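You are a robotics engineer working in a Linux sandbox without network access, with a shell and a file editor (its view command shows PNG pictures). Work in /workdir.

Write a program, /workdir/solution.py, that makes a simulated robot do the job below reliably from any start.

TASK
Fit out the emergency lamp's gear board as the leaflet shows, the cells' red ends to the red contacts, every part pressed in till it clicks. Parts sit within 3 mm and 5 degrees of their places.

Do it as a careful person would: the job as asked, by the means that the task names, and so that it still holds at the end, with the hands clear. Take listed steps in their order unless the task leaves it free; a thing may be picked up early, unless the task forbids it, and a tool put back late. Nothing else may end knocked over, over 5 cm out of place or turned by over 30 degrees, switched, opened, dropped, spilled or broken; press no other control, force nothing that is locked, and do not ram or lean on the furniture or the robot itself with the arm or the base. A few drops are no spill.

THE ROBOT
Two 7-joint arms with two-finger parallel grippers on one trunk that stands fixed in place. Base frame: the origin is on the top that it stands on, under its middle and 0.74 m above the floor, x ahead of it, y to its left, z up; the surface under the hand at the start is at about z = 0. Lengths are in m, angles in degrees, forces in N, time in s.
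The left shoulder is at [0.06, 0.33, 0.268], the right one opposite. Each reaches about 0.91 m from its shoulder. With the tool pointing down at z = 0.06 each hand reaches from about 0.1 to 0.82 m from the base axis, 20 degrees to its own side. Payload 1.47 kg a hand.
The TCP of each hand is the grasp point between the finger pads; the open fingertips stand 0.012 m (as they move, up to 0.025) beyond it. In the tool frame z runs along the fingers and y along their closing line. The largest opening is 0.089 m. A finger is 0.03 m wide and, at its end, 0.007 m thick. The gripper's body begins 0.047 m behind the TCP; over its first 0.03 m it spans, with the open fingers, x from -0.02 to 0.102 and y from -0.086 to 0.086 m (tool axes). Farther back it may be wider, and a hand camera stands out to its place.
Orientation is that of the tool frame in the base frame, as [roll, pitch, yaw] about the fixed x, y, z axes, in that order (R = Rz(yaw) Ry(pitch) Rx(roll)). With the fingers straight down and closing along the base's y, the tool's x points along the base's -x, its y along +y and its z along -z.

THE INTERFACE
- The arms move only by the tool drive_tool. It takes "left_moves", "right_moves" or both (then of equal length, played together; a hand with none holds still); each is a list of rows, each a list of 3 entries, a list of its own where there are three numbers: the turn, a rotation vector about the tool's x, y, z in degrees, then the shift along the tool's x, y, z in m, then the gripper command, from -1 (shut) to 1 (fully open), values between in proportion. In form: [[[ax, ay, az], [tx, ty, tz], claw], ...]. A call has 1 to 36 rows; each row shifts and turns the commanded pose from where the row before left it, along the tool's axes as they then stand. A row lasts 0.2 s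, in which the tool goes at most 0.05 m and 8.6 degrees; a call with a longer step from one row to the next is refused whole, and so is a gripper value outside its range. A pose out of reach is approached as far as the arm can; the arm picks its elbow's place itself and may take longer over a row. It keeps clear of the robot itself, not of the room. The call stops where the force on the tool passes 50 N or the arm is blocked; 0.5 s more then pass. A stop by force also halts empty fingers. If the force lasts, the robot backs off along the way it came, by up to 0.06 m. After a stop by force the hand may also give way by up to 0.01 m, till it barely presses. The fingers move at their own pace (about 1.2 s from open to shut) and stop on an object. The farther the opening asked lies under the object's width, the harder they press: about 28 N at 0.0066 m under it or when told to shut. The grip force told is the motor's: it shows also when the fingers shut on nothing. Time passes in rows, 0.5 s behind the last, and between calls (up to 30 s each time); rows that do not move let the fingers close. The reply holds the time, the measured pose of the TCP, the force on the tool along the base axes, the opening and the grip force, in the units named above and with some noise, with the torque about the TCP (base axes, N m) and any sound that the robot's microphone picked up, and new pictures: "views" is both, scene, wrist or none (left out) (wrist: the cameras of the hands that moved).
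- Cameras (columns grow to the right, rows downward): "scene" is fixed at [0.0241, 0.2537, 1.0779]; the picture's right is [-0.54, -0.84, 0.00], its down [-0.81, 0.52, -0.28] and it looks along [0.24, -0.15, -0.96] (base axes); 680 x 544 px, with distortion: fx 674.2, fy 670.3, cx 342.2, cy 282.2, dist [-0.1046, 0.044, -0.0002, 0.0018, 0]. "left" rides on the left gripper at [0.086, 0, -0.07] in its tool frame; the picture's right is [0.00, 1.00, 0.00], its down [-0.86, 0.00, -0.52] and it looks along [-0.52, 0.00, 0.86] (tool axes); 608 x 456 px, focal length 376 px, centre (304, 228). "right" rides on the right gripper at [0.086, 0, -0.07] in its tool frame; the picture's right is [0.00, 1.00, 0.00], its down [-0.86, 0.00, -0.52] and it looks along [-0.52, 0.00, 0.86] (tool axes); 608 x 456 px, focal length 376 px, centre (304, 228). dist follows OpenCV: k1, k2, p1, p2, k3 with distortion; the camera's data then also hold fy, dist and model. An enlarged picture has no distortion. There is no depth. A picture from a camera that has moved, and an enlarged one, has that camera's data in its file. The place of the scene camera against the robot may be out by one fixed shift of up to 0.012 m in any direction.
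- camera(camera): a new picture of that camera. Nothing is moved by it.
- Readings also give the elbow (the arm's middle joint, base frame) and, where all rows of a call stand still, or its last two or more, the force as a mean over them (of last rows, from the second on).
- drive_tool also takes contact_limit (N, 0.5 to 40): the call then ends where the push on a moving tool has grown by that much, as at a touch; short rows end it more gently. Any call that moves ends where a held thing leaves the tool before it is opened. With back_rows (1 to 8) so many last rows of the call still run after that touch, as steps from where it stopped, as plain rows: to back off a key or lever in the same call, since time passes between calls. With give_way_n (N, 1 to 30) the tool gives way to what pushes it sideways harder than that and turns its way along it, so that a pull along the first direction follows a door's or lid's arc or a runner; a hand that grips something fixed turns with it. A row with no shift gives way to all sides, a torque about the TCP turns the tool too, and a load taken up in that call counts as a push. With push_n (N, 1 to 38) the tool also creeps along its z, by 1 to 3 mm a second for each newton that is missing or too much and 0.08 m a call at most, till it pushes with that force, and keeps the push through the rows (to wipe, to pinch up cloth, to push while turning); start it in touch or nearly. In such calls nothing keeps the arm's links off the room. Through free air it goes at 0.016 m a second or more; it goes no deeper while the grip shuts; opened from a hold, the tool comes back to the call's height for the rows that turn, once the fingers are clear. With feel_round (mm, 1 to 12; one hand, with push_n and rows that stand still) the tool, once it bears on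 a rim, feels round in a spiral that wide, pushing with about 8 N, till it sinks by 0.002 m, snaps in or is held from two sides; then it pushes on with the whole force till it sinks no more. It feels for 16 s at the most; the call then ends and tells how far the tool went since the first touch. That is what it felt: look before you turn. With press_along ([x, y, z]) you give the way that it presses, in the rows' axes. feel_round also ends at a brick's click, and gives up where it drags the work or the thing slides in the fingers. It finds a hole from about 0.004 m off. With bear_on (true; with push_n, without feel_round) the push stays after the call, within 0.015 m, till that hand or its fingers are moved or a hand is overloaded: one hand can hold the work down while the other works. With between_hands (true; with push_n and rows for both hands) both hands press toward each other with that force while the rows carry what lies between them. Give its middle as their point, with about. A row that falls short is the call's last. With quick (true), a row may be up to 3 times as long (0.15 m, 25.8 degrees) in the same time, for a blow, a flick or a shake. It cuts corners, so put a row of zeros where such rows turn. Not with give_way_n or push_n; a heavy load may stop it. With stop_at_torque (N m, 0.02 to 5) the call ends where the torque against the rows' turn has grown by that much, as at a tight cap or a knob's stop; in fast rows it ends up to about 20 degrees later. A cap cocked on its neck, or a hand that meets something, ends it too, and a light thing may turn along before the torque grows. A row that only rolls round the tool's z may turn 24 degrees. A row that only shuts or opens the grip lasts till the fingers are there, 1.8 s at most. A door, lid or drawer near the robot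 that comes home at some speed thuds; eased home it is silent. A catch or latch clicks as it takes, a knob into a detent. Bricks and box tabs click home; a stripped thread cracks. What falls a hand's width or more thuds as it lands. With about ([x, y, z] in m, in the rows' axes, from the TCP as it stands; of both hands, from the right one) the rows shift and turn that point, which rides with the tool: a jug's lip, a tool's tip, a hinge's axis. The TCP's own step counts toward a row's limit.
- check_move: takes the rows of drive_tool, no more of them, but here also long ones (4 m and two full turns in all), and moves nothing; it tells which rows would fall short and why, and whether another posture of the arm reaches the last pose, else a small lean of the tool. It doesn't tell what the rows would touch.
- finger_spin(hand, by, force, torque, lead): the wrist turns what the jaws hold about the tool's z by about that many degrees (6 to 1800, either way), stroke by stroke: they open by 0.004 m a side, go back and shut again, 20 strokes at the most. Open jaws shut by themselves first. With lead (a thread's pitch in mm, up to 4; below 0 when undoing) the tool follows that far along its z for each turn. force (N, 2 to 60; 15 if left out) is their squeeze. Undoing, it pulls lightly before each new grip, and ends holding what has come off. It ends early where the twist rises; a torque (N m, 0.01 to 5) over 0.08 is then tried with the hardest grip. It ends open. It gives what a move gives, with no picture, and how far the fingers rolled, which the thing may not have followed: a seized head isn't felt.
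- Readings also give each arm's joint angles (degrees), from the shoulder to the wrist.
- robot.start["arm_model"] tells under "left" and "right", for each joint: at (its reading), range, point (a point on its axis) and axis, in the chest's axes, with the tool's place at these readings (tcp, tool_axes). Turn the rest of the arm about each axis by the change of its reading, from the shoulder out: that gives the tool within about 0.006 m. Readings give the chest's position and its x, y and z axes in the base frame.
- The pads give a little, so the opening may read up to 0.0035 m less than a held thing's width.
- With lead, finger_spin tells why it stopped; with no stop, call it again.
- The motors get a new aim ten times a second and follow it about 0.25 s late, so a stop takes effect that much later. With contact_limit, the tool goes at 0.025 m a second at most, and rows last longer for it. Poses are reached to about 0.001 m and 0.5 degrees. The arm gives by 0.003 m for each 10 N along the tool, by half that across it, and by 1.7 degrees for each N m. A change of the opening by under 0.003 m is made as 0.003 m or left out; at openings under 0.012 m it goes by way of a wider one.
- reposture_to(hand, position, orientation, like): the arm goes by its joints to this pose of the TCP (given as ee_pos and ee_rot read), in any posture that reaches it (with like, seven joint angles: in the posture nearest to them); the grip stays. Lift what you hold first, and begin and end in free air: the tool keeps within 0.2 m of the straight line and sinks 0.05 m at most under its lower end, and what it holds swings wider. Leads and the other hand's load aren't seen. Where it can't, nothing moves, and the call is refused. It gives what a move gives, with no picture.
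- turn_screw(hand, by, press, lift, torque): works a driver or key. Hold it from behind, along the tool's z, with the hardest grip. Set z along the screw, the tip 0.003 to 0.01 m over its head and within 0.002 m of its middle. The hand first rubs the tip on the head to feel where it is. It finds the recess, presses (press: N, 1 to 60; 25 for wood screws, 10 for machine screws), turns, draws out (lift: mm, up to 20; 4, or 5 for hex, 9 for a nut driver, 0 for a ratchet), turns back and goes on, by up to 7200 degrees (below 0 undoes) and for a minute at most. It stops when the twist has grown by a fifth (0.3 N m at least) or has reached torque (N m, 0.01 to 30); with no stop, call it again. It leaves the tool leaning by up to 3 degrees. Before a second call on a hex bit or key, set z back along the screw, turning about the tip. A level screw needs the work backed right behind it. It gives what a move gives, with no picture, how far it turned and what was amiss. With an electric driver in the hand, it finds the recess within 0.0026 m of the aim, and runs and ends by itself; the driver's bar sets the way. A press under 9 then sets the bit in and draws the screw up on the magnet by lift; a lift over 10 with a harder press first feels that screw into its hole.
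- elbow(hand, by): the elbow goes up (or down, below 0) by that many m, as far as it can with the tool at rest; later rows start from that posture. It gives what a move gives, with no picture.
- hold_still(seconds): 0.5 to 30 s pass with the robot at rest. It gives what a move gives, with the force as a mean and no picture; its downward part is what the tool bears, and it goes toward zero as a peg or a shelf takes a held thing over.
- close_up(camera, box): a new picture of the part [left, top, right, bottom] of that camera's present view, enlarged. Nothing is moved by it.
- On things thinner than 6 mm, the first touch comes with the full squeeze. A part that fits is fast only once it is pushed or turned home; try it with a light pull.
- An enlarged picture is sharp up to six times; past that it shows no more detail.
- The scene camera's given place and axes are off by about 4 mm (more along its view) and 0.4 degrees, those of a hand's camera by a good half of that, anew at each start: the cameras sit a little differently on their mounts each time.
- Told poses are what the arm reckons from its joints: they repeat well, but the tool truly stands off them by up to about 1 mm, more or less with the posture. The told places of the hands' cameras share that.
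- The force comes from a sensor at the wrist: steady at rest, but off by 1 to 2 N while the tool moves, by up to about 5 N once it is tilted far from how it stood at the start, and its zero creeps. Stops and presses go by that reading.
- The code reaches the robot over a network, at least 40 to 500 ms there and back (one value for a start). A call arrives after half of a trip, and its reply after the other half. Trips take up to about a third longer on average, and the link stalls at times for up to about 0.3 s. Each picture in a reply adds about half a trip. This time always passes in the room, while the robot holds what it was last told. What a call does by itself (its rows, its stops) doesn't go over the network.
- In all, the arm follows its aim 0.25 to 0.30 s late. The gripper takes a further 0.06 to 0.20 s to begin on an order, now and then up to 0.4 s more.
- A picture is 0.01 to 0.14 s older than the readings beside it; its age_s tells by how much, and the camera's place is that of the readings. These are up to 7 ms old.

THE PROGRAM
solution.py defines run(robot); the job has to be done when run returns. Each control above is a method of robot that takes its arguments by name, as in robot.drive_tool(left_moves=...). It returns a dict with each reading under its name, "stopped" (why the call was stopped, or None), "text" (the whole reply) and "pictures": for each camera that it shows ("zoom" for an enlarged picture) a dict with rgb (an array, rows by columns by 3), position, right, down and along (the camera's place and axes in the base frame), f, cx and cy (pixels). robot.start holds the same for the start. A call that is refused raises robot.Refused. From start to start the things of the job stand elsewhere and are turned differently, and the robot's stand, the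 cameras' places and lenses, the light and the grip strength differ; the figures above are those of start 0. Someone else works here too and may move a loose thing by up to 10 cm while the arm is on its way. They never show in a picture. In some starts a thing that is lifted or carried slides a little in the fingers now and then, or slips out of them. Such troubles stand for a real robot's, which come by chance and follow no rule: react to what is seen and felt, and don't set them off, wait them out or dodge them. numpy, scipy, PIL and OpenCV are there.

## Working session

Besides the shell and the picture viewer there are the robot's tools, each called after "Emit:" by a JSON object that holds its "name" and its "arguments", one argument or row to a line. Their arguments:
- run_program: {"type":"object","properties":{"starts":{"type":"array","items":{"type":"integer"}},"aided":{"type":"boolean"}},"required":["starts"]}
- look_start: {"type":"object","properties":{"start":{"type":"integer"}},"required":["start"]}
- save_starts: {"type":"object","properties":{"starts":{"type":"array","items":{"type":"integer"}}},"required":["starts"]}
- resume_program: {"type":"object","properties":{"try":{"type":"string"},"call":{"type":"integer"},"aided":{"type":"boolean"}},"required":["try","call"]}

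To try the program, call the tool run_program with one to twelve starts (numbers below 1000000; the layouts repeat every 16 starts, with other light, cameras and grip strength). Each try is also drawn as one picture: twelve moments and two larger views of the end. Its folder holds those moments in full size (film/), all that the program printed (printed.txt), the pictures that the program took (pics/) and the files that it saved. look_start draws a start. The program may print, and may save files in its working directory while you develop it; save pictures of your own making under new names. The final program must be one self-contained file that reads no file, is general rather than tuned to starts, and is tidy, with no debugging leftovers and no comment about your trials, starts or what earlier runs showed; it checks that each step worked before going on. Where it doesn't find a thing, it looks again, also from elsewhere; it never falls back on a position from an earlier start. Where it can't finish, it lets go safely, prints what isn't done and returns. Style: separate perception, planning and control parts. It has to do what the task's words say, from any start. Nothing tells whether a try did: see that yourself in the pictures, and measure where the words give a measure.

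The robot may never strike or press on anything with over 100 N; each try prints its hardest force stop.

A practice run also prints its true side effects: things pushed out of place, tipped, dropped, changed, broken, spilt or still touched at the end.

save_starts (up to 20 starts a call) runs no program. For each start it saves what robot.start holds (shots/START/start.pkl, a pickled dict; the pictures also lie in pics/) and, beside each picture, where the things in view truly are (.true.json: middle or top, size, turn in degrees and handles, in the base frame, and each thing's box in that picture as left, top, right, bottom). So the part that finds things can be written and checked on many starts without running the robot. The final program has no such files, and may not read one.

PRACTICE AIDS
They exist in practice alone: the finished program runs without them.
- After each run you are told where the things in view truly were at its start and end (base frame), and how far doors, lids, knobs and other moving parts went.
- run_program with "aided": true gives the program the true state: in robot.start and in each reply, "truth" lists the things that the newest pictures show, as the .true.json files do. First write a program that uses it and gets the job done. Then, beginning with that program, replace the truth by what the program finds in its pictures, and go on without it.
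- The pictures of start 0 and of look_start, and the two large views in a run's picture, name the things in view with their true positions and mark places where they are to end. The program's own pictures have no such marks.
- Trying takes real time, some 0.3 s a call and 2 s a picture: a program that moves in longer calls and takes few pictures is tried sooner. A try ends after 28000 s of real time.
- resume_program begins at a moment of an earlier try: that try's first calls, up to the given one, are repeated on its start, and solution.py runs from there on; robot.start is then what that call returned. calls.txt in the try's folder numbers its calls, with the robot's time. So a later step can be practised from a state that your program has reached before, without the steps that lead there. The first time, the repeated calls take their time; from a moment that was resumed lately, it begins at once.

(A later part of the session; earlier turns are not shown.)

```bash
cd /workdir && wc -l src/* && cat build.sh && cat src/10_geometry.py src/20_product.py
```

```text
   181 src/10_geometry.py
   187 src/20_product.py
   435 src/30_perception.py
   202 src/35_bench.py
   140 src/40_robot.py
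   403 src/45_planner.py
   186 src/50_control.py
   300 src/60_job.py
  2034 total
#!/bin/bash
# ./build.sh: dev/sol.py only; dev: recording wrapper as solution.py; final: stripped single file
cd /workdir; cat src/*.py > dev/sol.py
cat >> dev/sol.py <<'EOT'

NOTE = None
def note(*a): print("  ", len(NOTE.log) - 1 if NOTE else "", *a)
def diff(a, b): return (pose_step(inverse(a) @ b) / leeway(1, 1, 1, 1)).round(1)
EOT
if [ "$1" == "final" ]; then cat src/*.py | grep -v '^ *note(' > solution.py; fi
if [ "$1" == "dev" ]; then
V=dev/v$(date +%H%M%S).py; cp dev/sol.py $V
cat > solution.py <<EOT
import sys
sys.path.insert(0, '/workdir/dev')
import rec, $(basename $V .py) as sol
def run(robot):
    print('version', sol.__name__); rec.run(robot, sol)
EOT
fi
"""Fits out the emergency lamp's gear board with two arms and their hand cameras.

The file has these parts: geometry helpers, the product as the leaflet shows it,
perception, planning, control, and the job that ties them together.
Lengths are in metres and angles in radians; a pose is a 4 x 4 matrix.
"""
import itertools
from dataclasses import dataclass, field, replace
from functools import lru_cache

import cv2
import numpy as np
from scipy import ndimage
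from scipy.linalg import block_diag
from scipy.optimize import least_squares
from scipy.sparse.csgraph import dijkstra
from scipy.spatial import ConvexHull
from scipy.spatial.distance import cdist
from scipy.spatial.transform import Rotation

# =============================================================================
# Geometry
# =============================================================================

MM = 0.001
DEG = np.pi / 180


def shift(x=0.0, y=0.0, z=0.0):
    """A translation; the arguments may be arrays."""
    offset = np.stack(np.broadcast_arrays(x, y, z), -1)
    pose = np.tile(np.eye(4), offset.shape[:-1] + (1, 1))
    pose[..., :3, 3] = offset
    return pose


def turn(axis, angle):
    """A rotation about the axis "x", "y" or "z"; the angle may be an array."""
    i, j = {"x": (1, 2), "y": (2, 0), "z": (0, 1)}[axis]
    pose = np.tile(np.eye(4), np.shape(angle) + (1, 1))
    pose[..., i, i] = pose[..., j, j] = np.cos(angle)
    pose[..., j, i] = np.sin(angle)
    pose[..., i, j] = -np.sin(angle)
    return pose


def make_pose(rotation, position):
    pose = shift(*position)
    pose[:3, :3] = rotation.as_matrix()
    return pose


def step_pose(step):
    """The pose for six numbers: a shift and a rotation vector."""
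    return make_pose(Rotation.from_rotvec(step[3:]), step[:3])


def pose_step(pose):
    return np.r_[pose[:3, 3], Rotation.from_matrix(pose[:3, :3]).as_rotvec()]


def inverse(pose):
    return np.linalg.inv(pose)


def apply(pose, points):
    """Points moved by one pose, or by each of many."""
    points = np.asarray(points, float)
    if points.ndim == 1:
        return pose[..., :3, :3] @ points + pose[..., :3, 3]
    return points @ np.swapaxes(pose[..., :3, :3], -1, -2) + pose[..., None, :3, 3]


def place_of(pose):
    return pose[..., :3, 3]


def heading_of(pose):
    return np.arctan2(pose[1, 0], pose[0, 0])


def tilt_of(pose):
    return np.arccos(np.clip(pose[2, 2], -1, 1))


def gap_between(first, second):
    """Distance and angle between two poses."""
    step = pose_step(inverse(first) @ second)
    return norm(step[:3]), norm(step[3:])


def raised(pose, height):
    return shift(z=height) @ pose


def norm(vectors):
    return np.linalg.norm(vectors, axis=-1)


def unit(vectors):
    vectors = np.asarray(vectors, float)
    return vectors / (norm(vectors)[..., None] + 1e-12)


def wrap(angle):
    return (angle + np.pi) % (2 * np.pi) - np.pi


def circle(count):
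    """So many angles, spread evenly round a full turn."""
    return np.arange(count) * 2 * np.pi / count


class Solid:
    """A convex piece in one colour; a print is a piece with next to no thickness."""

    def __init__(self, corners, colour=None):
        self.corners, self.colour = np.asarray(corners, float), colour
        self.hull = ConvexHull(self.corners)
        self.planes = np.unique(self.hull.equations.round(6), axis=0)
        self.thickness, self.breadth, _ = np.sort(np.ptp(self.corners, axis=0))
        self.is_print = self.thickness < 0.2 * MM
        self.print_normal = np.eye(3)[np.ptp(self.corners, axis=0).argmin()] * self.is_print

    def moved(self, pose):
        return Solid(apply(pose, self.corners), self.colour)

    def distance(self, points):
        """Signed distance of points from the piece, taken a little short near its corners."""
        return (points @ self.planes[:, :3].T + self.planes[:, 3]).max(-1)

    def entry(self, eye, points, inset=0.0):
        """Where rays from the eye enter the piece, as a share of the way to each point; infinite if they miss."""
        slope = (points - eye) @ self.planes[:, :3].T + 1e-12
        crossing = -(self.planes[:, :3] @ eye + self.planes[:, 3] + inset) / slope
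        enters, leaves = np.where(slope < 0, crossing, 0).max(-1), np.where(slope > 0, crossing, np.inf).min(-1)
        return np.where(enters < leaves, enters, np.inf)

    def edges(self, spacing):
        """Along all edges, rows of point, direction and the two faces' normals, each as long as its face is wide."""
        rows = []
        for face, neighbours in enumerate(self.hull.neighbors):
            for k, other in enumerate(neighbours):
                normals = self.hull.equations[[face, other], :3]
                if face < other and normals[0] @ normals[1] < 0.9999:
                    start, end = self.corners[np.delete(self.hull.simplices[face], k)]
                    on_face = np.abs(normals @ (self.corners - start).T) < 1e-7
                    widths = (on_face * norm(np.cross(self.corners - start, unit(end - start)))).max(1)
                    count = int(round(norm(end - start) / spacing + 0.3))
                    rows += [[start + (end - start) * (i + 0.5) / count, unit(end - start), *normals * widths[:, None]]
                             for i in range(count)]
        return np.reshape(rows, (-1, 4, 3))

    def spots(self, spacing):
        """Rows of point and normal, spread evenly over the faces."""
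        faces = self.corners[self.hull.simplices]
        area = np.cumsum(norm(np.cross(faces[:, 1] - faces[:, 0], faces[:, 2] - faces[:, 0])) / 2)
        chosen = np.searchsorted(area, np.arange(0.5, area[-1] / spacing ** 2) * spacing ** 2)
        shares = np.random.default_rng(0).dirichlet([1, 1, 1], len(chosen))
        return np.stack([np.einsum("nk,nki->ni", shares, faces[chosen]), self.hull.equations[chosen, :3]], 1)


def block(x, y, length, width, bottom, top, colour=None, bevel=0.0):
    """A box, with its measures in millimetres."""
    half = np.array([length, width, top - bottom]) / 2 - bevel * (1 - np.eye(3))
    corners = (np.array(list(itertools.product((-1, 1), repeat=3)))[:, None] * half).reshape(-1, 3)
    return Solid(np.unique(corners + [x, y, (top + bottom) / 2], axis=0) * MM, colour)


def turned(x, y, profile, colour=None, facets=24):
    """An upright round piece with a profile of (height, diameter) pairs, in millimetres."""
    corners = [[x + d / 2 * np.cos(a), y + d / 2 * np.sin(a), z] for z, d in profile for a in circle(facets)]
    return Solid(np.array(corners) * MM, colour)


def capsule_balls(start, end, radius):
    """Rows of centre and radius that cover a capsule."""
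    count = 1 + int(np.ceil(norm(np.subtract(end, start)) / radius))
    return np.c_[np.linspace(start, end, count), np.full(count, radius)]


# =============================================================================
# The product: the parts, the board, and the leaflet's steps
# =============================================================================

COLOURS = {
    "purple": (135, 80, 180), "red": (205, 45, 40), "orange": (230, 120, 40), "yellow": (225, 180, 35),
    "blue": (40, 85, 175), "mint": (95, 190, 110), "green": (35, 100, 50),
    "white": (200, 198, 185), "grey": (160, 160, 152), "black": (40, 40, 42),
}
# How far a drop in brightness, besides a change of tint, tells that a piece of this colour ends.
DARKENING = {"white": 0.06, "grey": 0.4, "black": -0.15}
TRAY_COLOUR = "blue"

# Measures of the product, in millimetres.
PRINT, TRAY_FLOOR, BOARD_TOP, POST_TOP = 0.05, 4.0, 11.0, 33.8
CELLS_X, CELL_ROWS, POSTS_Y, BUTTON_X = -75, (31, -31, 0), (-55, 55), 97

UPRIGHT, ON_SIDE, ON_END, UPSIDE_DOWN = np.eye(4), turn("x", np.pi / 2), turn("y", np.pi / 2), turn("x", np.pi)


class Shape:
    """A rigid thing made of convex pieces, with samples of its edges and its coloured faces."""

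    def __init__(self, solids, spacing=1.5 * MM):
        self.solids = solids
        self.bodies = [solid for solid in solids if not solid.is_print]
        self.corners = np.vstack([solid.corners for solid in self.bodies])
        self.size = np.ptp(self.corners, axis=0)
        self.radius = norm(self.corners).max()

        edges = [solid.edges(spacing) for solid in solids]
        self.edges = np.vstack(edges)
        self.edge_outward = unit(unit(self.edges[:, 2:]).sum(1))
        self.edge_owner = np.repeat(np.arange(len(solids)), [len(rows) for rows in edges])
        self.edge_colours = np.array([solid.colour for solid in solids])[self.edge_owner]
        self.edge_breadths = np.array([solid.breadth for solid in solids])[self.edge_owner]
        self.edge_print_normals = np.array([solid.print_normal for solid in solids])[self.edge_owner]
        self.edge_shades = unit([COLOURS[colour] for colour in self.edge_colours])
        self.edge_darkenings = np.array([DARKENING.get(colour, 0.0) for colour in self.edge_colours])

        spots = [self._open_spots(solid, 2 * spacing) for solid in solids]
        self.spots, self.spot_area = np.vstack(spots), (2 * spacing) ** 2
        self.spot_colours = np.repeat([solid.colour for solid in solids], [len(rows) for rows in spots])

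    def _open_spots(self, solid, spacing):
        """Spots of a piece that no other piece covers; fine print has none."""
        spots = solid.spots(spacing)
        if solid.is_print and solid.breadth < 6 * MM:
            return spots[:0]
        for other in self.solids:
            if other is not solid:
                spots = spots[other.distance(spots[:, 0] + 1.1 * MM * solid.is_print * spots[:, 1]) > 0.7 * MM]
        return spots

    def distance(self, points):
        return np.min([solid.distance(points) for solid in self.bodies], 0)


@dataclass(eq=False)
class Kind:
    """A sort of part. Its frame lies in its middle, with z up as it sits on the board."""
    name: str
    shape: Shape
    seeds: tuple                     # the colours by which it is first noticed
    rests: tuple = (UPRIGHT, ON_SIDE, ON_END, UPSIDE_DOWN)
    alike: np.ndarray = field(default_factory=lambda: turn("z", circle(2)))  # turns that leave it looking the same
    round_about: int = None          # the axis of a round part
    floor: float = 0.0               # the height of what it usually lies on
    grip_height: float = 10 * MM     # of the fingertips over its bottom
    lead_in: float = 6 * MM          # how high over its seat it may first meet the board
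    guided_from: float = 2.8 * MM    # from this height down it can only go home
    let_go_at: float = 0.0           # how high over its seat the fingers have to leave it
    is_board: bool = False


def plug_in(name, size, colour, prints, seeds, foot_colour=None):
    """A body on a narrower plug foot; the prints are given with the top at height zero."""
    length, width, height = size
    body = block(0, 0, length, width, 6 - height / 2, height / 2, colour, bevel=0.55)
    foot = block(0, 0, length - 4, width - 4, -height / 2, 6.5 - height / 2, foot_colour or colour, bevel=0.5)
    prints = [solid.moved(shift(z=height / 2 * MM)) for solid in prints]
    return Kind(name, Shape([body, foot] + prints), seeds, floor=TRAY_FLOOR * MM)


def disc(x, z, diameter, colour):
    return turned(x, 0, [(z - PRINT, diameter), (z + PRINT, diameter)], colour, facets=12)


def fuse(name, length, colour):
    ends = [block(side * (length / 2 - 5), 0, 3.1, 4.1, 0, PRINT, "grey") for side in (-1, 1)]
    return plug_in(name, (length, 14, 23), colour, ends + [block(0, 0, length - 13, 1.2, 0, PRINT, "grey")], (colour,))


def terminal_block(name, poles):
    places = (np.arange(poles) - (poles - 1) / 2) * 7.5
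    screws = [disc(x, 0, 5.4, "grey") for x in places]
    holes = [block(x, side * 8, 4, 2 * PRINT, -11.4, -6.4, "black") for x in places for side in (-1, 1)]
    return plug_in(f"{name} terminal block", (7.5 * poles + 1.5, 16, 22), "mint", screws + holes, ("mint",))


CELL = Kind("cell",
            Shape([turned(0, 0, [(-32.6, 17), (-32, 18.3), (21, 18.3)], "purple").moved(ON_END),
                   turned(0, 0, [(21, 18.3), (31, 18.3), (31.7, 16.8)], "red").moved(ON_END)]),
            ("purple", "red"), rests=(UPRIGHT,), alike=UPRIGHT[None], round_about=0,
            grip_height=5.5 * MM, lead_in=14 * MM, guided_from=8.5 * MM, let_go_at=5.5 * MM)
CLAMP_BAR = Kind("clamp bar",
                 Shape([block(0, 0, 128, 16, -4.5, 4.5, "orange")]
                       + [disc(x, z, 7.1, "black") for x in POSTS_Y for z in (-4.5, 4.5)], spacing=2 * MM),
                 ("orange",), rests=(UPRIGHT, ON_SIDE), grip_height=2.5 * MM, lead_in=9.5 * MM, guided_from=5 * MM)
CHARGER = plug_in("charger module", (52, 24, 30), "black",
                  [block(x, 0, 1.8, 18.1, 0, PRINT, "grey") for x in range(-20, 21, 4)], ("grey",))
RELAY = plug_in("relay", (20, 17, 30), "blue", [block(0, 0, 11.2, 8.2, 0, PRINT, "grey")],
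                ("grey", "blue"), foot_colour="black")
MAINS_FUSE, BATTERY_FUSE = fuse("mains fuse", 32, "red"), fuse("battery fuse", 22, "yellow")
BUTTON_CAP = Kind("button cap",
                  Shape([turned(0, 0, [(-7, 16), (5.3, 16), (6.8, 13)], "white"), disc(0, -7, 7, "black")]),
                  ("white",), rests=(UPRIGHT, ON_SIDE, UPSIDE_DOWN), alike=turn("z", circle(12)), round_about=2,
                  grip_height=3 * MM, lead_in=8 * MM, guided_from=4.5 * MM)
NARROW_BLOCK, MEDIUM_BLOCK, WIDE_BLOCK = terminal_block("narrow", 2), terminal_block("medium", 3), terminal_block("wide", 4)


@dataclass(eq=False)
class Seat:
    """A part's place in the board's frame, whose x runs from the cells toward the test button."""
    kind: Kind
    x: float
    y: float
    bottom: float = BOARD_TOP
    heading: float = 0.0
    socket: str = None

    @property
    def pose(self):
        height = self.bottom * MM + self.kind.shape.size[2] / 2
        return shift(self.x * MM, self.y * MM, height) @ turn("z", self.heading)


# The leaflet's steps in their order. A cell's red end is its +x end, and so it meets the red contact.
SEATS = [Seat(CELL, CELLS_X, y, bottom=15) for y in CELL_ROWS] + [
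    Seat(CLAMP_BAR, CELLS_X, 0, bottom=POST_TOP, heading=np.pi / 2),
    Seat(CHARGER, 12, 43, socket="white"),
    Seat(RELAY, 66, 43, socket="white"),
    Seat(RELAY, 102, 43, socket="white"),
    Seat(MAINS_FUSE, 0, 0, socket="red"),
    Seat(BATTERY_FUSE, 50, 0, socket="yellow"),
    Seat(BUTTON_CAP, BUTTON_X, 0, bottom=17),
    Seat(MEDIUM_BLOCK, 2, -43, socket="white"),
    Seat(WIDE_BLOCK, 51, -43, socket="white"),
    Seat(NARROW_BLOCK, 97, -43, socket="white"),
]


def board_solids():
    """The bare board: plate, circuit board, sockets, cell contacts and clips, posts, and the button."""
    solids = [block(0, 0, 244, 136, 1.2, 9.4, "white", bevel=1), block(0, 0, 236, 128, 9.4, BOARD_TOP, "green")]
    for seat in SEATS:
        if seat.socket:
            length, width = seat.kind.shape.size[:2] / MM + 3
            solids.append(block(seat.x, seat.y, length, width, BOARD_TOP, 17.1, seat.socket))
    for y in CELL_ROWS:
        solids += [block(CELLS_X + side * 35.4, y, 3.7, 12, BOARD_TOP, 29, colour)
                   for side, colour in ((1, "red"), (-1, "black"))]
        for x in (CELLS_X - 20, CELLS_X + 20):
            solids.append(block(x, y, 5.9, 24.6, BOARD_TOP, 15.2, "black"))
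            solids += [block(x, y + side * 10.9, 5.9, 2.8, 15.2, 24.2, "black") for side in (-1, 1)]
    for y in POSTS_Y:
        solids.append(turned(CELLS_X, y, [(BOARD_TOP, 11.2), (POST_TOP, 11.2)], "white", facets=16))
        solids.append(turned(CELLS_X, y, [(POST_TOP, 6.3), (41.7, 6.3), (42.9, 3.9)], "white", facets=12))
    solids.append(block(BUTTON_X, 0, 11.8, 11.8, BOARD_TOP, 16.8, "black"))
    solids.append(turned(BUTTON_X, 0, [(16.8, 6.2), (24, 6.2), (25, 4.2)], "white", facets=12))
    return solids


@lru_cache(maxsize=2)
def board_after(steps):
    """The board with the parts of so many steps on it."""
    parts = [solid.moved(seat.pose) for seat in SEATS[:steps] for solid in seat.kind.shape.solids]
    return Kind("gear board", Shape(board_solids() + parts, spacing=2.5 * MM), ("yellow",), rests=(UPRIGHT,),
                is_board=True)


# The leaflet leans back on its prop; its frame lies at the middle of its front edge.
LEAFLET_HALF_WIDTH, LEAFLET_SLOPE = 0.21, unit([0.13, 0, 0.265])
LEAFLET = Solid([[x, side * LEAFLET_HALF_WIDTH, z]
                 for x, z in ((0, 0), (0.193, 0), (0.193, 0.265), (0.13, 0.265)) for side in (-1, 1)])
```

```bash
cd /workdir && cat src/30_perception.py
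```

```text
# =============================================================================
# Perception: pictures, fitting shapes to them, and finding things
# =============================================================================

CAMERA_MOUNT = shift(0.086, 0.0, -0.07) @ turn("y", -31.1 * DEG) @ turn("z", 90 * DEG)
LEAST_TRUST = 0.4


def filled_patches(mask, least):
    """The convex outlines of the mask's patches that have at least so many pixels."""
    filled = np.zeros(mask.shape, np.uint8)
    for contour in cv2.findContours(mask.astype(np.uint8), cv2.RETR_EXTERNAL, cv2.CHAIN_APPROX_SIMPLE)[0]:
        if cv2.contourArea(contour) > least:
            cv2.fillConvexPoly(filled, cv2.convexHull(contour), 1)
    return filled > 0


def colour_masks(image):
    """For each named colour, the pixels that may show it. The tray throws blue light on what stands in it."""
    hue, saturation, value = np.moveaxis(cv2.cvtColor(image / 255, cv2.COLOR_RGB2HSV), -1, 0)

    def tinted(low, high, least):
        return ((hue - low) % 360 < high - low) & (saturation > least) & (value > 0.06)

    green, blue = tinted(100, 195, 0.22), tinted(195, 242, 0.35)
    tray, neutral = filled_patches(blue, 4000), saturation < 0.27
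    table_level, tray_level = (np.median(value[mask] if mask.any() else value) for mask in (green & ~tray, blue))
    level = np.where(tray, 0.5 * tray_level, table_level)
    return {
        "purple": tinted(243, 305, 0.22), "red": tinted(-50, 15, 0.38), "orange": tinted(15, 35, 0.28),
        "yellow": tinted(35, 64, 0.3), "green": green, "blue": blue,
        "mint": tinted(100, 140, 0.25) & (value > 1.1 * level) | (green & tray),
        "white": neutral & (value > 1.15 * level), "grey": neutral & (value > 0.3 * level),
        "black": neutral | (value < np.where(tray, 1.1, 0.65) * level),
    }


class View:
    """A hand camera's picture, the pose of the tool as it was taken, and which pixels are free to sight."""

    def __init__(self, picture, tcp, mount):
        axes = np.transpose([picture[axis] for axis in ("right", "down", "along")])
        self.tool = make_pose(Rotation.from_matrix(axes @ CAMERA_MOUNT[:3, :3].T), tcp)
        self.remount(mount)
        self.focal, self.centre = picture["f"], np.array([picture["cx"], picture["cy"]]) - 0.5
        self.image = cv2.GaussianBlur(picture["rgb"].astype(np.float32), (0, 0), 0.7)
        self.masks = colour_masks(self.image)
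        self.free = np.ones(self.image.shape[:2], bool)

    def remount(self, mount):
        self.pose = self.tool @ mount
        self.eye = place_of(self.pose)

    def depth(self, points):
        return (points - self.eye) @ self.pose[:3, 2]

    def project(self, points):
        local = (points - self.eye) @ self.pose[:3, :3]
        return self.centre + self.focal * local[..., :2] / np.maximum(local[..., 2:], 0.005)

    def on_level(self, pixels, height):
        """Where the rays of these pixels meet a level plane."""
        rays = (pixels - self.centre) / self.focal @ self.pose[:3, :2].T + self.pose[:3, 2]
        return self.eye + rays * ((height - self.eye[2]) / np.minimum(rays[..., 2], -0.01))[..., None]

    def read(self, mask, pixels):
        """The mask's value at the pixels; outside the picture it is false."""
        limit = np.array(mask.shape[::-1]) - 1
        inside = ((pixels > 1) & (pixels < limit - 1)).all(-1)
        index = np.rint(np.clip(pixels, 0, limit)).astype(int)
        return mask[index[..., 1], index[..., 0]] & inside

    def shows(self, points):
        return self.read(self.free, self.project(points))

    def share_shown(self, thing):
        """The share of the thing that lies in the free part of the picture."""
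        return self.shows(apply(thing.pose, thing.kind.shape.spots[:, 0])).mean()

    def outline(self, solids, pose, margin=2):
        """The pixels that the solids cover."""
        mask = np.zeros(self.free.shape, np.uint8)
        for solid in solids:
            corners = apply(pose, solid.corners)
            if self.depth(corners).min() > 0.005:
                cv2.fillConvexPoly(mask, cv2.convexHull(np.rint(self.project(corners)).astype(np.int32)), 1)
        return cv2.dilate(mask, np.ones((2 * margin + 1,) * 2, np.uint8)) > 0

    def block_where(self, hidden):
        """Blocks the pixels whose point just over the table is hidden, as the given function tells."""
        height, width = self.free.shape
        grid = np.stack(np.meshgrid(np.arange(1.5, width, 4), np.arange(1.5, height, 4)), -1)
        mask = hidden(self.eye, self.on_level(grid, 0.015).reshape(-1, 3)).reshape(grid.shape[:2])
        self.free &= cv2.resize(mask.astype(np.uint8), (width, height), interpolation=cv2.INTER_NEAREST) == 0


@dataclass(eq=False)
class Thing:
    """Something of a known kind at a pose; trust tells how well pictures bore it out, from 0 to 1."""
    kind: Kind
    pose: np.ndarray
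    trust: float = 0.0

    @property
    def place(self):
        return place_of(self.pose)

    def distance(self, points):
        return self.kind.shape.distance(apply(inverse(self.pose), points))

    def overlaps(self, other):
        return min(self.distance(other.place), other.distance(self.place)) < 3 * MM


def upright_over(goal, thing):
    """The goal, turned so that the thing gets there with the least turning."""
    kind = thing.kind
    if kind.round_about is None:
        return min(goal @ kind.alike, key=lambda pose: gap_between(pose, thing.pose)[1])
    least, _ = Rotation.align_vectors(goal[:3, kind.round_about], thing.pose[:3, kind.round_about])
    return make_pose(least * Rotation.from_matrix(thing.pose[:3, :3]), place_of(goal))


def on_silhouette(edges, eye):
    """Which edge samples lie between a face turned to the eye and one turned away."""
    sight = eye[..., None, :] - edges[:, 0]
    return ((sight * edges[:, 2]).sum(-1) > 0) != ((sight * edges[:, 3]).sum(-1) > 0)


def visible_edges(view, shape, pose, others):
    """Indices of the shape's edge samples that should show as a change of colour."""
    eye = apply(inverse(pose), view.eye)
    points = apply(pose, shape.edges[:, 0])
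    broad = shape.edge_breadths > 2.5 * view.depth(points) / view.focal
    normals = shape.edge_print_normals
    edge_on = np.abs((unit(eye - shape.edges[:, 0]) * normals).sum(-1)) < 0.2 * norm(normals)
    index = np.flatnonzero(on_silhouette(shape.edges, eye) & view.shows(points) & broad & ~edge_on)
    beside = shape.edges[index, 0] + 0.25 * MM * shape.edge_outward[index]
    entries = np.array([solid.entry(eye, beside) for solid in shape.solids])
    entries[shape.edge_owner[index], np.arange(len(index))] = np.inf
    behind = np.array([solid.colour for solid in shape.solids])[entries.argmin(0)]
    lead = (1 - entries.min(0)) * norm(beside - eye)
    index = index[np.isinf(lead) | ((lead < 1.5 * MM) & (behind != shape.edge_colours[index]))]
    for other in others:
        into = inverse(other.pose)
        eye, ends = apply(into, view.eye), apply(into, points[index])
        in_line = norm(np.cross(eye, unit(ends - eye))) < other.kind.shape.radius + 1 * MM
        if in_line.any():
            entries = np.array([solid.entry(eye, ends, inset=-0.7 * MM) for solid in other.kind.shape.bodies])
            index = index[entries.min(0) > 1]
    return index


def find_edges(view, shape, pose, index, reach):
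    """Searches across each edge sample, so many metres either way, for where its piece's colour ends.

    Gives the points, the outward directions in the picture, the pixels found and which of them are sound.
    """
    edges = shape.edges[index]
    points = apply(pose, edges[:, 0])
    pixels = view.project(points)
    along = unit(view.project(apply(pose, edges[:, 0] + 1e-4 * edges[:, 1])) - pixels)
    outward = view.project(apply(pose, edges[:, 0] + 1e-4 * shape.edge_outward[index])) - pixels
    across = along[:, ::-1] * [-1, 1]
    across *= np.sign((across * outward).sum(-1))[:, None]

    span = max(reach * view.focal / np.median(view.depth(points)), 2.0)
    offsets = np.arange(-np.ceil(span) - 1.5, np.ceil(span) + 1.6, 0.5)
    line = pixels[:, None] + offsets[:, None] * across[:, None]
    profile = sum(cv2.remap(view.image, (line + side * along[:, None]).astype(np.float32), None, cv2.INTER_LINEAR,
                            borderMode=cv2.BORDER_REPLICATE) for side in (-1, 0, 1)) / 3

    shade, darkening = shape.edge_shades[index, None], shape.edge_darkenings[index, None]
    brightness = (profile * shade).sum(-1)
    level = 130 * norm(profile - brightness[..., None] * shade) / (norm(profile) + 35) - darkening * brightness

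    rise = ndimage.maximum_filter1d(level[:, 3:] - level[:, :-3], 5)[:, 1:-1]
    offsets = (offsets[3:] + offsets[:-3])[1:-1] / 2
    change = norm(profile[:, 3:] - profile[:, :-3])
    peaks = (change[:, 1:-1] >= change[:, 2:]) & (change[:, 1:-1] >= change[:, :-2])
    blends_in = shape.edge_colours[index, None] == TRAY_COLOUR
    rise = peaks * (rise + change[:, 1:-1] * np.where(blends_in, 0.7, 0.1 * (rise > 0)))
    rows, best = np.arange(len(index)), np.argmax(rise * np.exp(-0.5 * (offsets / (0.8 * span)) ** 2), 1)
    before, peak, after = (change[rows, best + k] for k in range(3))
    fine = np.clip(0.25 * (before - after) / np.minimum(before - 2 * peak + after, -1e-6), -0.5, 0.5)
    found = pixels + (offsets[best] + fine)[:, None] * across
    return points, across, found, (rise[rows, best] > 4) & view.read(view.free, found)


def edge_misfit(view, shape, pose, index, reach):
    """For each edge sample: how far off the picture's edge lies, the doubt in that, and its rate of change.

    The rate is with the pose, and with the swelling that glare and blur give to prints and to bodies.
    """
    points, across, found, sound = find_edges(view, shape, pose, index, reach)
    pixel = view.depth(points) / view.focal
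    misfit = np.where(sound, ((found - view.project(points)) * across).sum(-1) * pixel, np.inf)
    sideways = across @ view.pose[:3, :2].T
    normal = sideways - (((points - view.eye) * sideways).sum(-1) / view.depth(points))[:, None] * view.pose[:3, 2]
    faces = shape.edges[index, 2:]
    sight = unit(apply(inverse(pose), view.eye) - shape.edges[index, 0])
    sliver = ((faces * sight[:, None]).sum(-1) * (norm(faces) > 2.5 * MM)).max(1).clip(min=0)
    doubt = np.hypot(0.4 * pixel, 0.12 * MM) + 0.6 * sliver * (sliver < 1 * MM + 2 * pixel)
    printed = shape.edge_print_normals[index].any(1)
    return misfit, doubt, np.c_[normal, np.cross(points - place_of(pose), normal), printed, ~printed]


def agreement(view, thing, others=()):
    """The share of the thing's edges that the picture bears out; its long sides can't make up for its ends."""
    shape = thing.kind.shape
    index = visible_edges(view, shape, thing.pose, others)
    if len(index) < 10:
        return 0.0
    misfit, doubt, _ = edge_misfit(view, shape, thing.pose, index, 1 * MM)
    borne_out = np.abs(misfit) < 3 * doubt
    counted = np.where(~borne_out & (shape.edge_colours[index] == TRAY_COLOUR), 0.5, 1.0)
    crosswise = np.abs(shape.edges[index, 1, 0]) < 0.7
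    at_ends = (borne_out[crosswise].sum() + 2) / (counted[crosswise].sum() + 2)
    return min(borne_out.sum() / max(counted.sum(), 20), 0.15 + 1.4 * at_ends)


def fit(views, thing, leeway, reach, others=(), axes=np.eye(3)):
    """The thing with its pose fitted to the edges in the views.

    Leeway is the doubt in the given pose, along and about the axes; reach is how far edges are sought at first.
    """
    shape, pose, frame = thing.kind.shape, thing.pose.copy(), block_diag(axes, axes, np.eye(2))
    leeway = np.r_[leeway, 0.1 * MM, 0.06 * MM]
    for stage, span in enumerate(np.geomspace(reach, 0.7 * MM, 7)):
        if stage % 3 == 0:
            seen = [(view, visible_edges(view, shape, pose, others)) for view in views]
        rows = [edge_misfit(view, shape, pose, index, span) for view, index in seen if len(index)]
        if not rows:
            break
        misfit, doubt, rate = (np.concatenate(column) for column in zip(*rows))
        misfit, doubt, rate = (column[np.isfinite(misfit)] for column in (misfit, doubt, rate @ frame))
        drift = np.r_[place_of(pose) - thing.place,
                      Rotation.from_matrix(pose[:3, :3] @ thing.pose[:3, :3].T).as_rotvec(), 0, 0] @ frame
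        step = np.zeros(8)
        for _ in range(4):
            scale = np.maximum(doubt, 0.25 * span)
            weight = 1 / (scale ** 2 + (misfit - rate @ step) ** 2) / 8
            hold = 1 / (np.square(leeway) + (drift + step) ** 2 / 6)
            step = np.linalg.solve(rate.T * weight @ rate + np.diag(hold), rate.T * weight @ misfit - hold * drift)
        step = frame @ step
        pose = make_pose(Rotation.from_rotvec(step[3:6]) * Rotation.from_matrix(pose[:3, :3]), place_of(pose) + step[:3])
    fitted = Thing(thing.kind, pose)
    fitted.trust = agreement(views[-1], fitted, others)
    return fitted


def leeway(sideways, upward, tilt, spin):
    return np.array([sideways * MM, sideways * MM, upward * MM, tilt * DEG, tilt * DEG, spin * DEG])


def resting_leeway(kind):
    """The doubt in a rough pose; a cell may lie aslant on the rack's pegs."""
    return leeway(5, 0.3, 0.3, 10) if kind.is_board else leeway(5, 3, 6 if kind is CELL else 2, 10)


def calibrated_mount(views, board):
    """The camera's true place on the tool, from views of the board from several sides."""
    board = replace(board, pose=shift(*board.place[:2]) @ turn("z", heading_of(board.pose)))
    in_camera = [inverse(view.pose) @ fit([view], board, leeway(4, 4, 1, 1), 4 * MM).pose for view in views]

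    def errors(values):
        mount = CAMERA_MOUNT @ step_pose(values[:6])
        into_board = inverse(board.pose @ step_pose(values[6:]))
        misses = [pose_step(into_board @ view.tool @ mount @ seen) / leeway(0.4, 0.5, 0.15, 0.1)
                  for view, seen in zip(views, in_camera)]
        return np.concatenate(misses + [values / np.r_[leeway(2.5, 2.5, 0.3, 0.3), leeway(20, 0.2, 0.1, 10)]])

    return CAMERA_MOUNT @ step_pose(least_squares(errors, np.zeros(12), x_scale=MM, loss="soft_l1").x[:6])


def slid_along(thing):
    """Poses that have the thing farther along its length, where its sides would fit as well."""
    steps = np.arange(4 * MM, thing.kind.shape.size[0] / 4 + 2 * MM, 4 * MM)
    return list(thing.pose @ shift(np.r_[-steps, steps]))


def refit(view, thing, doubt, others=(), other_poses=(), axes=np.eye(3)):
    """The thing fitted from its pose or, if the view hardly bears that out, from the best of some others."""
    seen = fit([view], thing, doubt, 2.5 * MM, others, axes)
    note("refit", round(seen.trust, 2), diff(thing.pose, seen.pose))
    if seen.trust < 0.85:
        rivals = [fit([view], replace(thing, pose=pose), 2.5 * doubt, 2.5 * MM, others, axes)
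                  for pose in [*other_poses, *slid_along(thing)]]
        rival = max(rivals, key=lambda rival: rival.trust)
        note("rival", round(rival.trust, 2), diff(thing.pose, rival.pose))
        if rival.trust > max(seen.trust + 0.12, 0.5):
            return rival
    return seen


def part_in(view, thing, others):
    """A part whose pose is nearly known, as a close view shows it."""
    return refit(view, thing, leeway(1, 0.7, 1.5, 2), others)


def load_in(view, load):
    """The held part, in the tool frame, as the view shows it; it may have slid or swung between the pads."""
    pads = view.tool @ shift(z=20 * MM)
    slid = [pads @ shift(along * MM, 0, down * MM) @ turn("y", pitch * DEG) @ shift(z=-20 * MM) @ load.pose
            for along, down, pitch in itertools.product((-4, 0, 4), (0, 4, 8), (-12, 0, 12))]
    doubt = np.array([0.6 * MM, 0.4 * MM, 0.6 * MM, 0.5 * DEG, 2 * DEG, 0.5 * DEG])
    seen = refit(view, replace(load, pose=view.tool @ load.pose), doubt, other_poses=slid, axes=view.tool[:3, :3])
    return replace(seen, pose=inverse(view.tool) @ seen.pose) if seen.trust > 0.5 else load


def between_pads(seen, planned):
    """A part's pose in the tool frame once the pads have centred and squared it."""
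    pitch = Rotation.from_matrix(seen[:3, :3] @ planned[:3, :3].T).as_rotvec()[1]
    pose = turn("y", pitch) @ planned
    pose[:3, 3] = seen[0, 3], 0.0, seen[2, 3]
    return pose


def facing_areas(view, spots, poses):
    """For each pose and spot, the cosine under which the view sees it; zero if turned away."""
    sight = unit(apply(inverse(poses), view.eye)[:, None] - spots[:, 0])
    return np.maximum((sight * spots[:, 1]).sum(-1), 0)


def colour_match(view, kind, poses, masks):
    """For each pose: how far the picture has the kind's colours inside its outline, and others round it."""
    shape = kind.shape
    every = max(len(shape.spots) // 800, 1)
    spots, colours = shape.spots[::every], shape.spot_colours[::every]
    pixels = view.project(apply(poses, spots[:, 0]))
    facing = facing_areas(view, spots, poses)
    areas = facing * view.read(view.free, pixels)
    score, total = 0.0, 1e-9
    for colour in set(colours) & set(masks):
        own = colours == colour
        area = areas[:, own].sum(1) + 1e-9
        score += (areas[:, own] * view.read(masks[colour], pixels[:, own])).sum(1) / np.sqrt(area)
        total += np.sqrt(area)
    score *= np.minimum(areas.sum(1) / facing.sum(1) / 0.6, 1) / total
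    body = shape.solids[0].colour
    if body in (TRAY_COLOUR, "black") or kind.is_board:
        return score
    index = np.flatnonzero(shape.edge_owner == 0)[::3]
    edges = shape.edges[index]
    ring = view.project(apply(poses, edges[:, 0] + 3 * MM * shape.edge_outward[index]))
    counted = on_silhouette(edges, apply(inverse(poses), view.eye)) & view.read(view.free, ring)
    return score * (1 - (counted & view.read(masks[body], ring)).sum(1) / np.maximum(counted.sum(1), 1))


def guess_poses(view, kind, rest, colour, centre, area):
    """Poses at all headings that put the kind's patch of this colour on a blob of about its size."""
    shape = kind.shape
    count, floor = 72 if kind.is_board else 24, kind.floor
    poses = turn("z", circle(count)) @ rest
    poses[:, :3, 3] = view.on_level(centre, floor + shape.size[2] / 2)
    poses[:, 2, 3] = floor - apply(rest, shape.corners)[:, 2].min() * (not kind.is_board)
    black_tops = (shape.spot_colours == "black") & (shape.spots[:, 1] @ rest[2, :3] > 0.9)
    spots = shape.spots[(shape.spot_colours == colour) | (black_tops & (colour == "grey"))]
    facing = facing_areas(view, spots, poses) + 1e-9
    middle = (apply(poses, spots[:, 0]) * facing[..., None]).sum(1) / facing.sum(1)[:, None]
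    poses[:, :3, 3] += view.on_level(np.tile(centre, (count, 1)), middle[:, 2]) - middle
    ratio = area * (view.depth(middle) / view.focal) ** 2 / (facing.sum(1) * shape.spot_area)
    return poses[(ratio > 0.35) & (ratio < 3.5)]


def best_guess(view, kind, poses, masks):
    """The pose that matches the colours best, improved by a short random search."""
    random = np.random.default_rng(0)
    scores = colour_match(view, kind, poses, masks)
    for spread in (1.0, 0.6, 0.3):
        if scores.max() < 0.3:
            break
        best = poses[scores.argmax()]
        x, y, spin = random.normal(size=(3, 40)) * spread * [[4 * MM], [4 * MM], [min(3 * MM / kind.shape.radius, 0.15)]]
        poses = shift(best[0, 3] + x, best[1, 3] + y) @ turn("z", spin) @ shift(-best[0, 3], -best[1, 3]) @ best
        poses[0] = best
        scores = colour_match(view, kind, poses, masks)
    return poses[scores.argmax()], scores.max()


def blobs(mask):
    """Middle and area of each patch in a mask."""
    closed = cv2.morphologyEx(mask.astype(np.uint8), cv2.MORPH_CLOSE, np.ones((3, 3), np.uint8))
    _, _, stats, centres = cv2.connectedComponentsWithStats(closed)
    return [(centre, area) for centre, area in zip(centres[1:], stats[1:, cv2.CC_STAT_AREA]) if area >= 20]


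def judged(view, thing, masks, others):
    """A thing fitted from a rough pose, with its trust lowered by as much as its colours fail to show."""
    kind = thing.kind
    seen = fit([view], thing, resting_leeway(kind), 3 * MM, others)
    if kind in (CELL, CLAMP_BAR) and 0.15 < seen.trust < 0.8:
        rivals = [fit([view], Thing(kind, pose), resting_leeway(kind), 3 * MM, others) for pose in slid_along(seen)]
        seen = max([seen] + rivals, key=lambda rival: rival.trust)
    return replace(seen, trust=seen.trust * colour_match(view, kind, seen.pose[None], masks)[0])


def explain_blob(view, kind, rest, colour, centre, area, masks, others):
    """The ways in which a thing of this kind, resting in this way, accounts for a blob."""
    poses = guess_poses(view, kind, rest, colour, centre, area)
    pose, match = best_guess(view, kind, poses, masks) if len(poses) else (None, 0)
    if match < 0.5:
        return []
    nearly_square = kind.round_about is None and kind.shape.size[0] < 1.3 * kind.shape.size[1]
    poses = [pose, pose @ turn("z", np.pi / 2)] if nearly_square else [pose]
    return [judged(view, Thing(kind, pose), masks, others) for pose in poses]


def detect(view, kinds, others=(), expected=(), wanted=lambda place: True, tipped=()):
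    """The things of these kinds in a view, apart from the others that are known to be there.

    Expected things are tried where they were last seen. The tipped kinds are also sought on their sides.
    """
    unexplained, found = view.free.copy(), []
    for other in others:
        unexplained &= ~view.outline(other.kind.shape.solids[2 * other.kind.is_board:], other.pose)
    candidates = [judged(view, thing, view.masks, others) for thing in expected]
    while kinds:
        masks = {colour: mask & unexplained for colour, mask in view.masks.items()}
        seeds = {colour: blobs(masks[colour]) for kind in kinds for colour in kind.seeds}
        for kind in kinds:
            for rest, colour in itertools.product(kind.rests if kind in tipped else kind.rests[:1], kind.seeds):
                for centre, area in seeds[colour]:
                    if wanted(view.on_level(centre, 0.015)):
                        candidates += explain_blob(view, kind, rest, colour, centre, area, masks, others)
        known = len(found)
        for thing in sorted(candidates, key=lambda thing: -thing.trust):
            if thing.trust > LEAST_TRUST and not any(thing.overlaps(other) for other in found):
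                found.append(thing)
                unexplained &= ~view.outline(thing.kind.shape.solids, thing.pose)
        # Cells that touch make one blob, so what is left of it is tried again.
        kinds, candidates = {thing.kind for thing in found[known:]} & {CELL}, []
    return found
```

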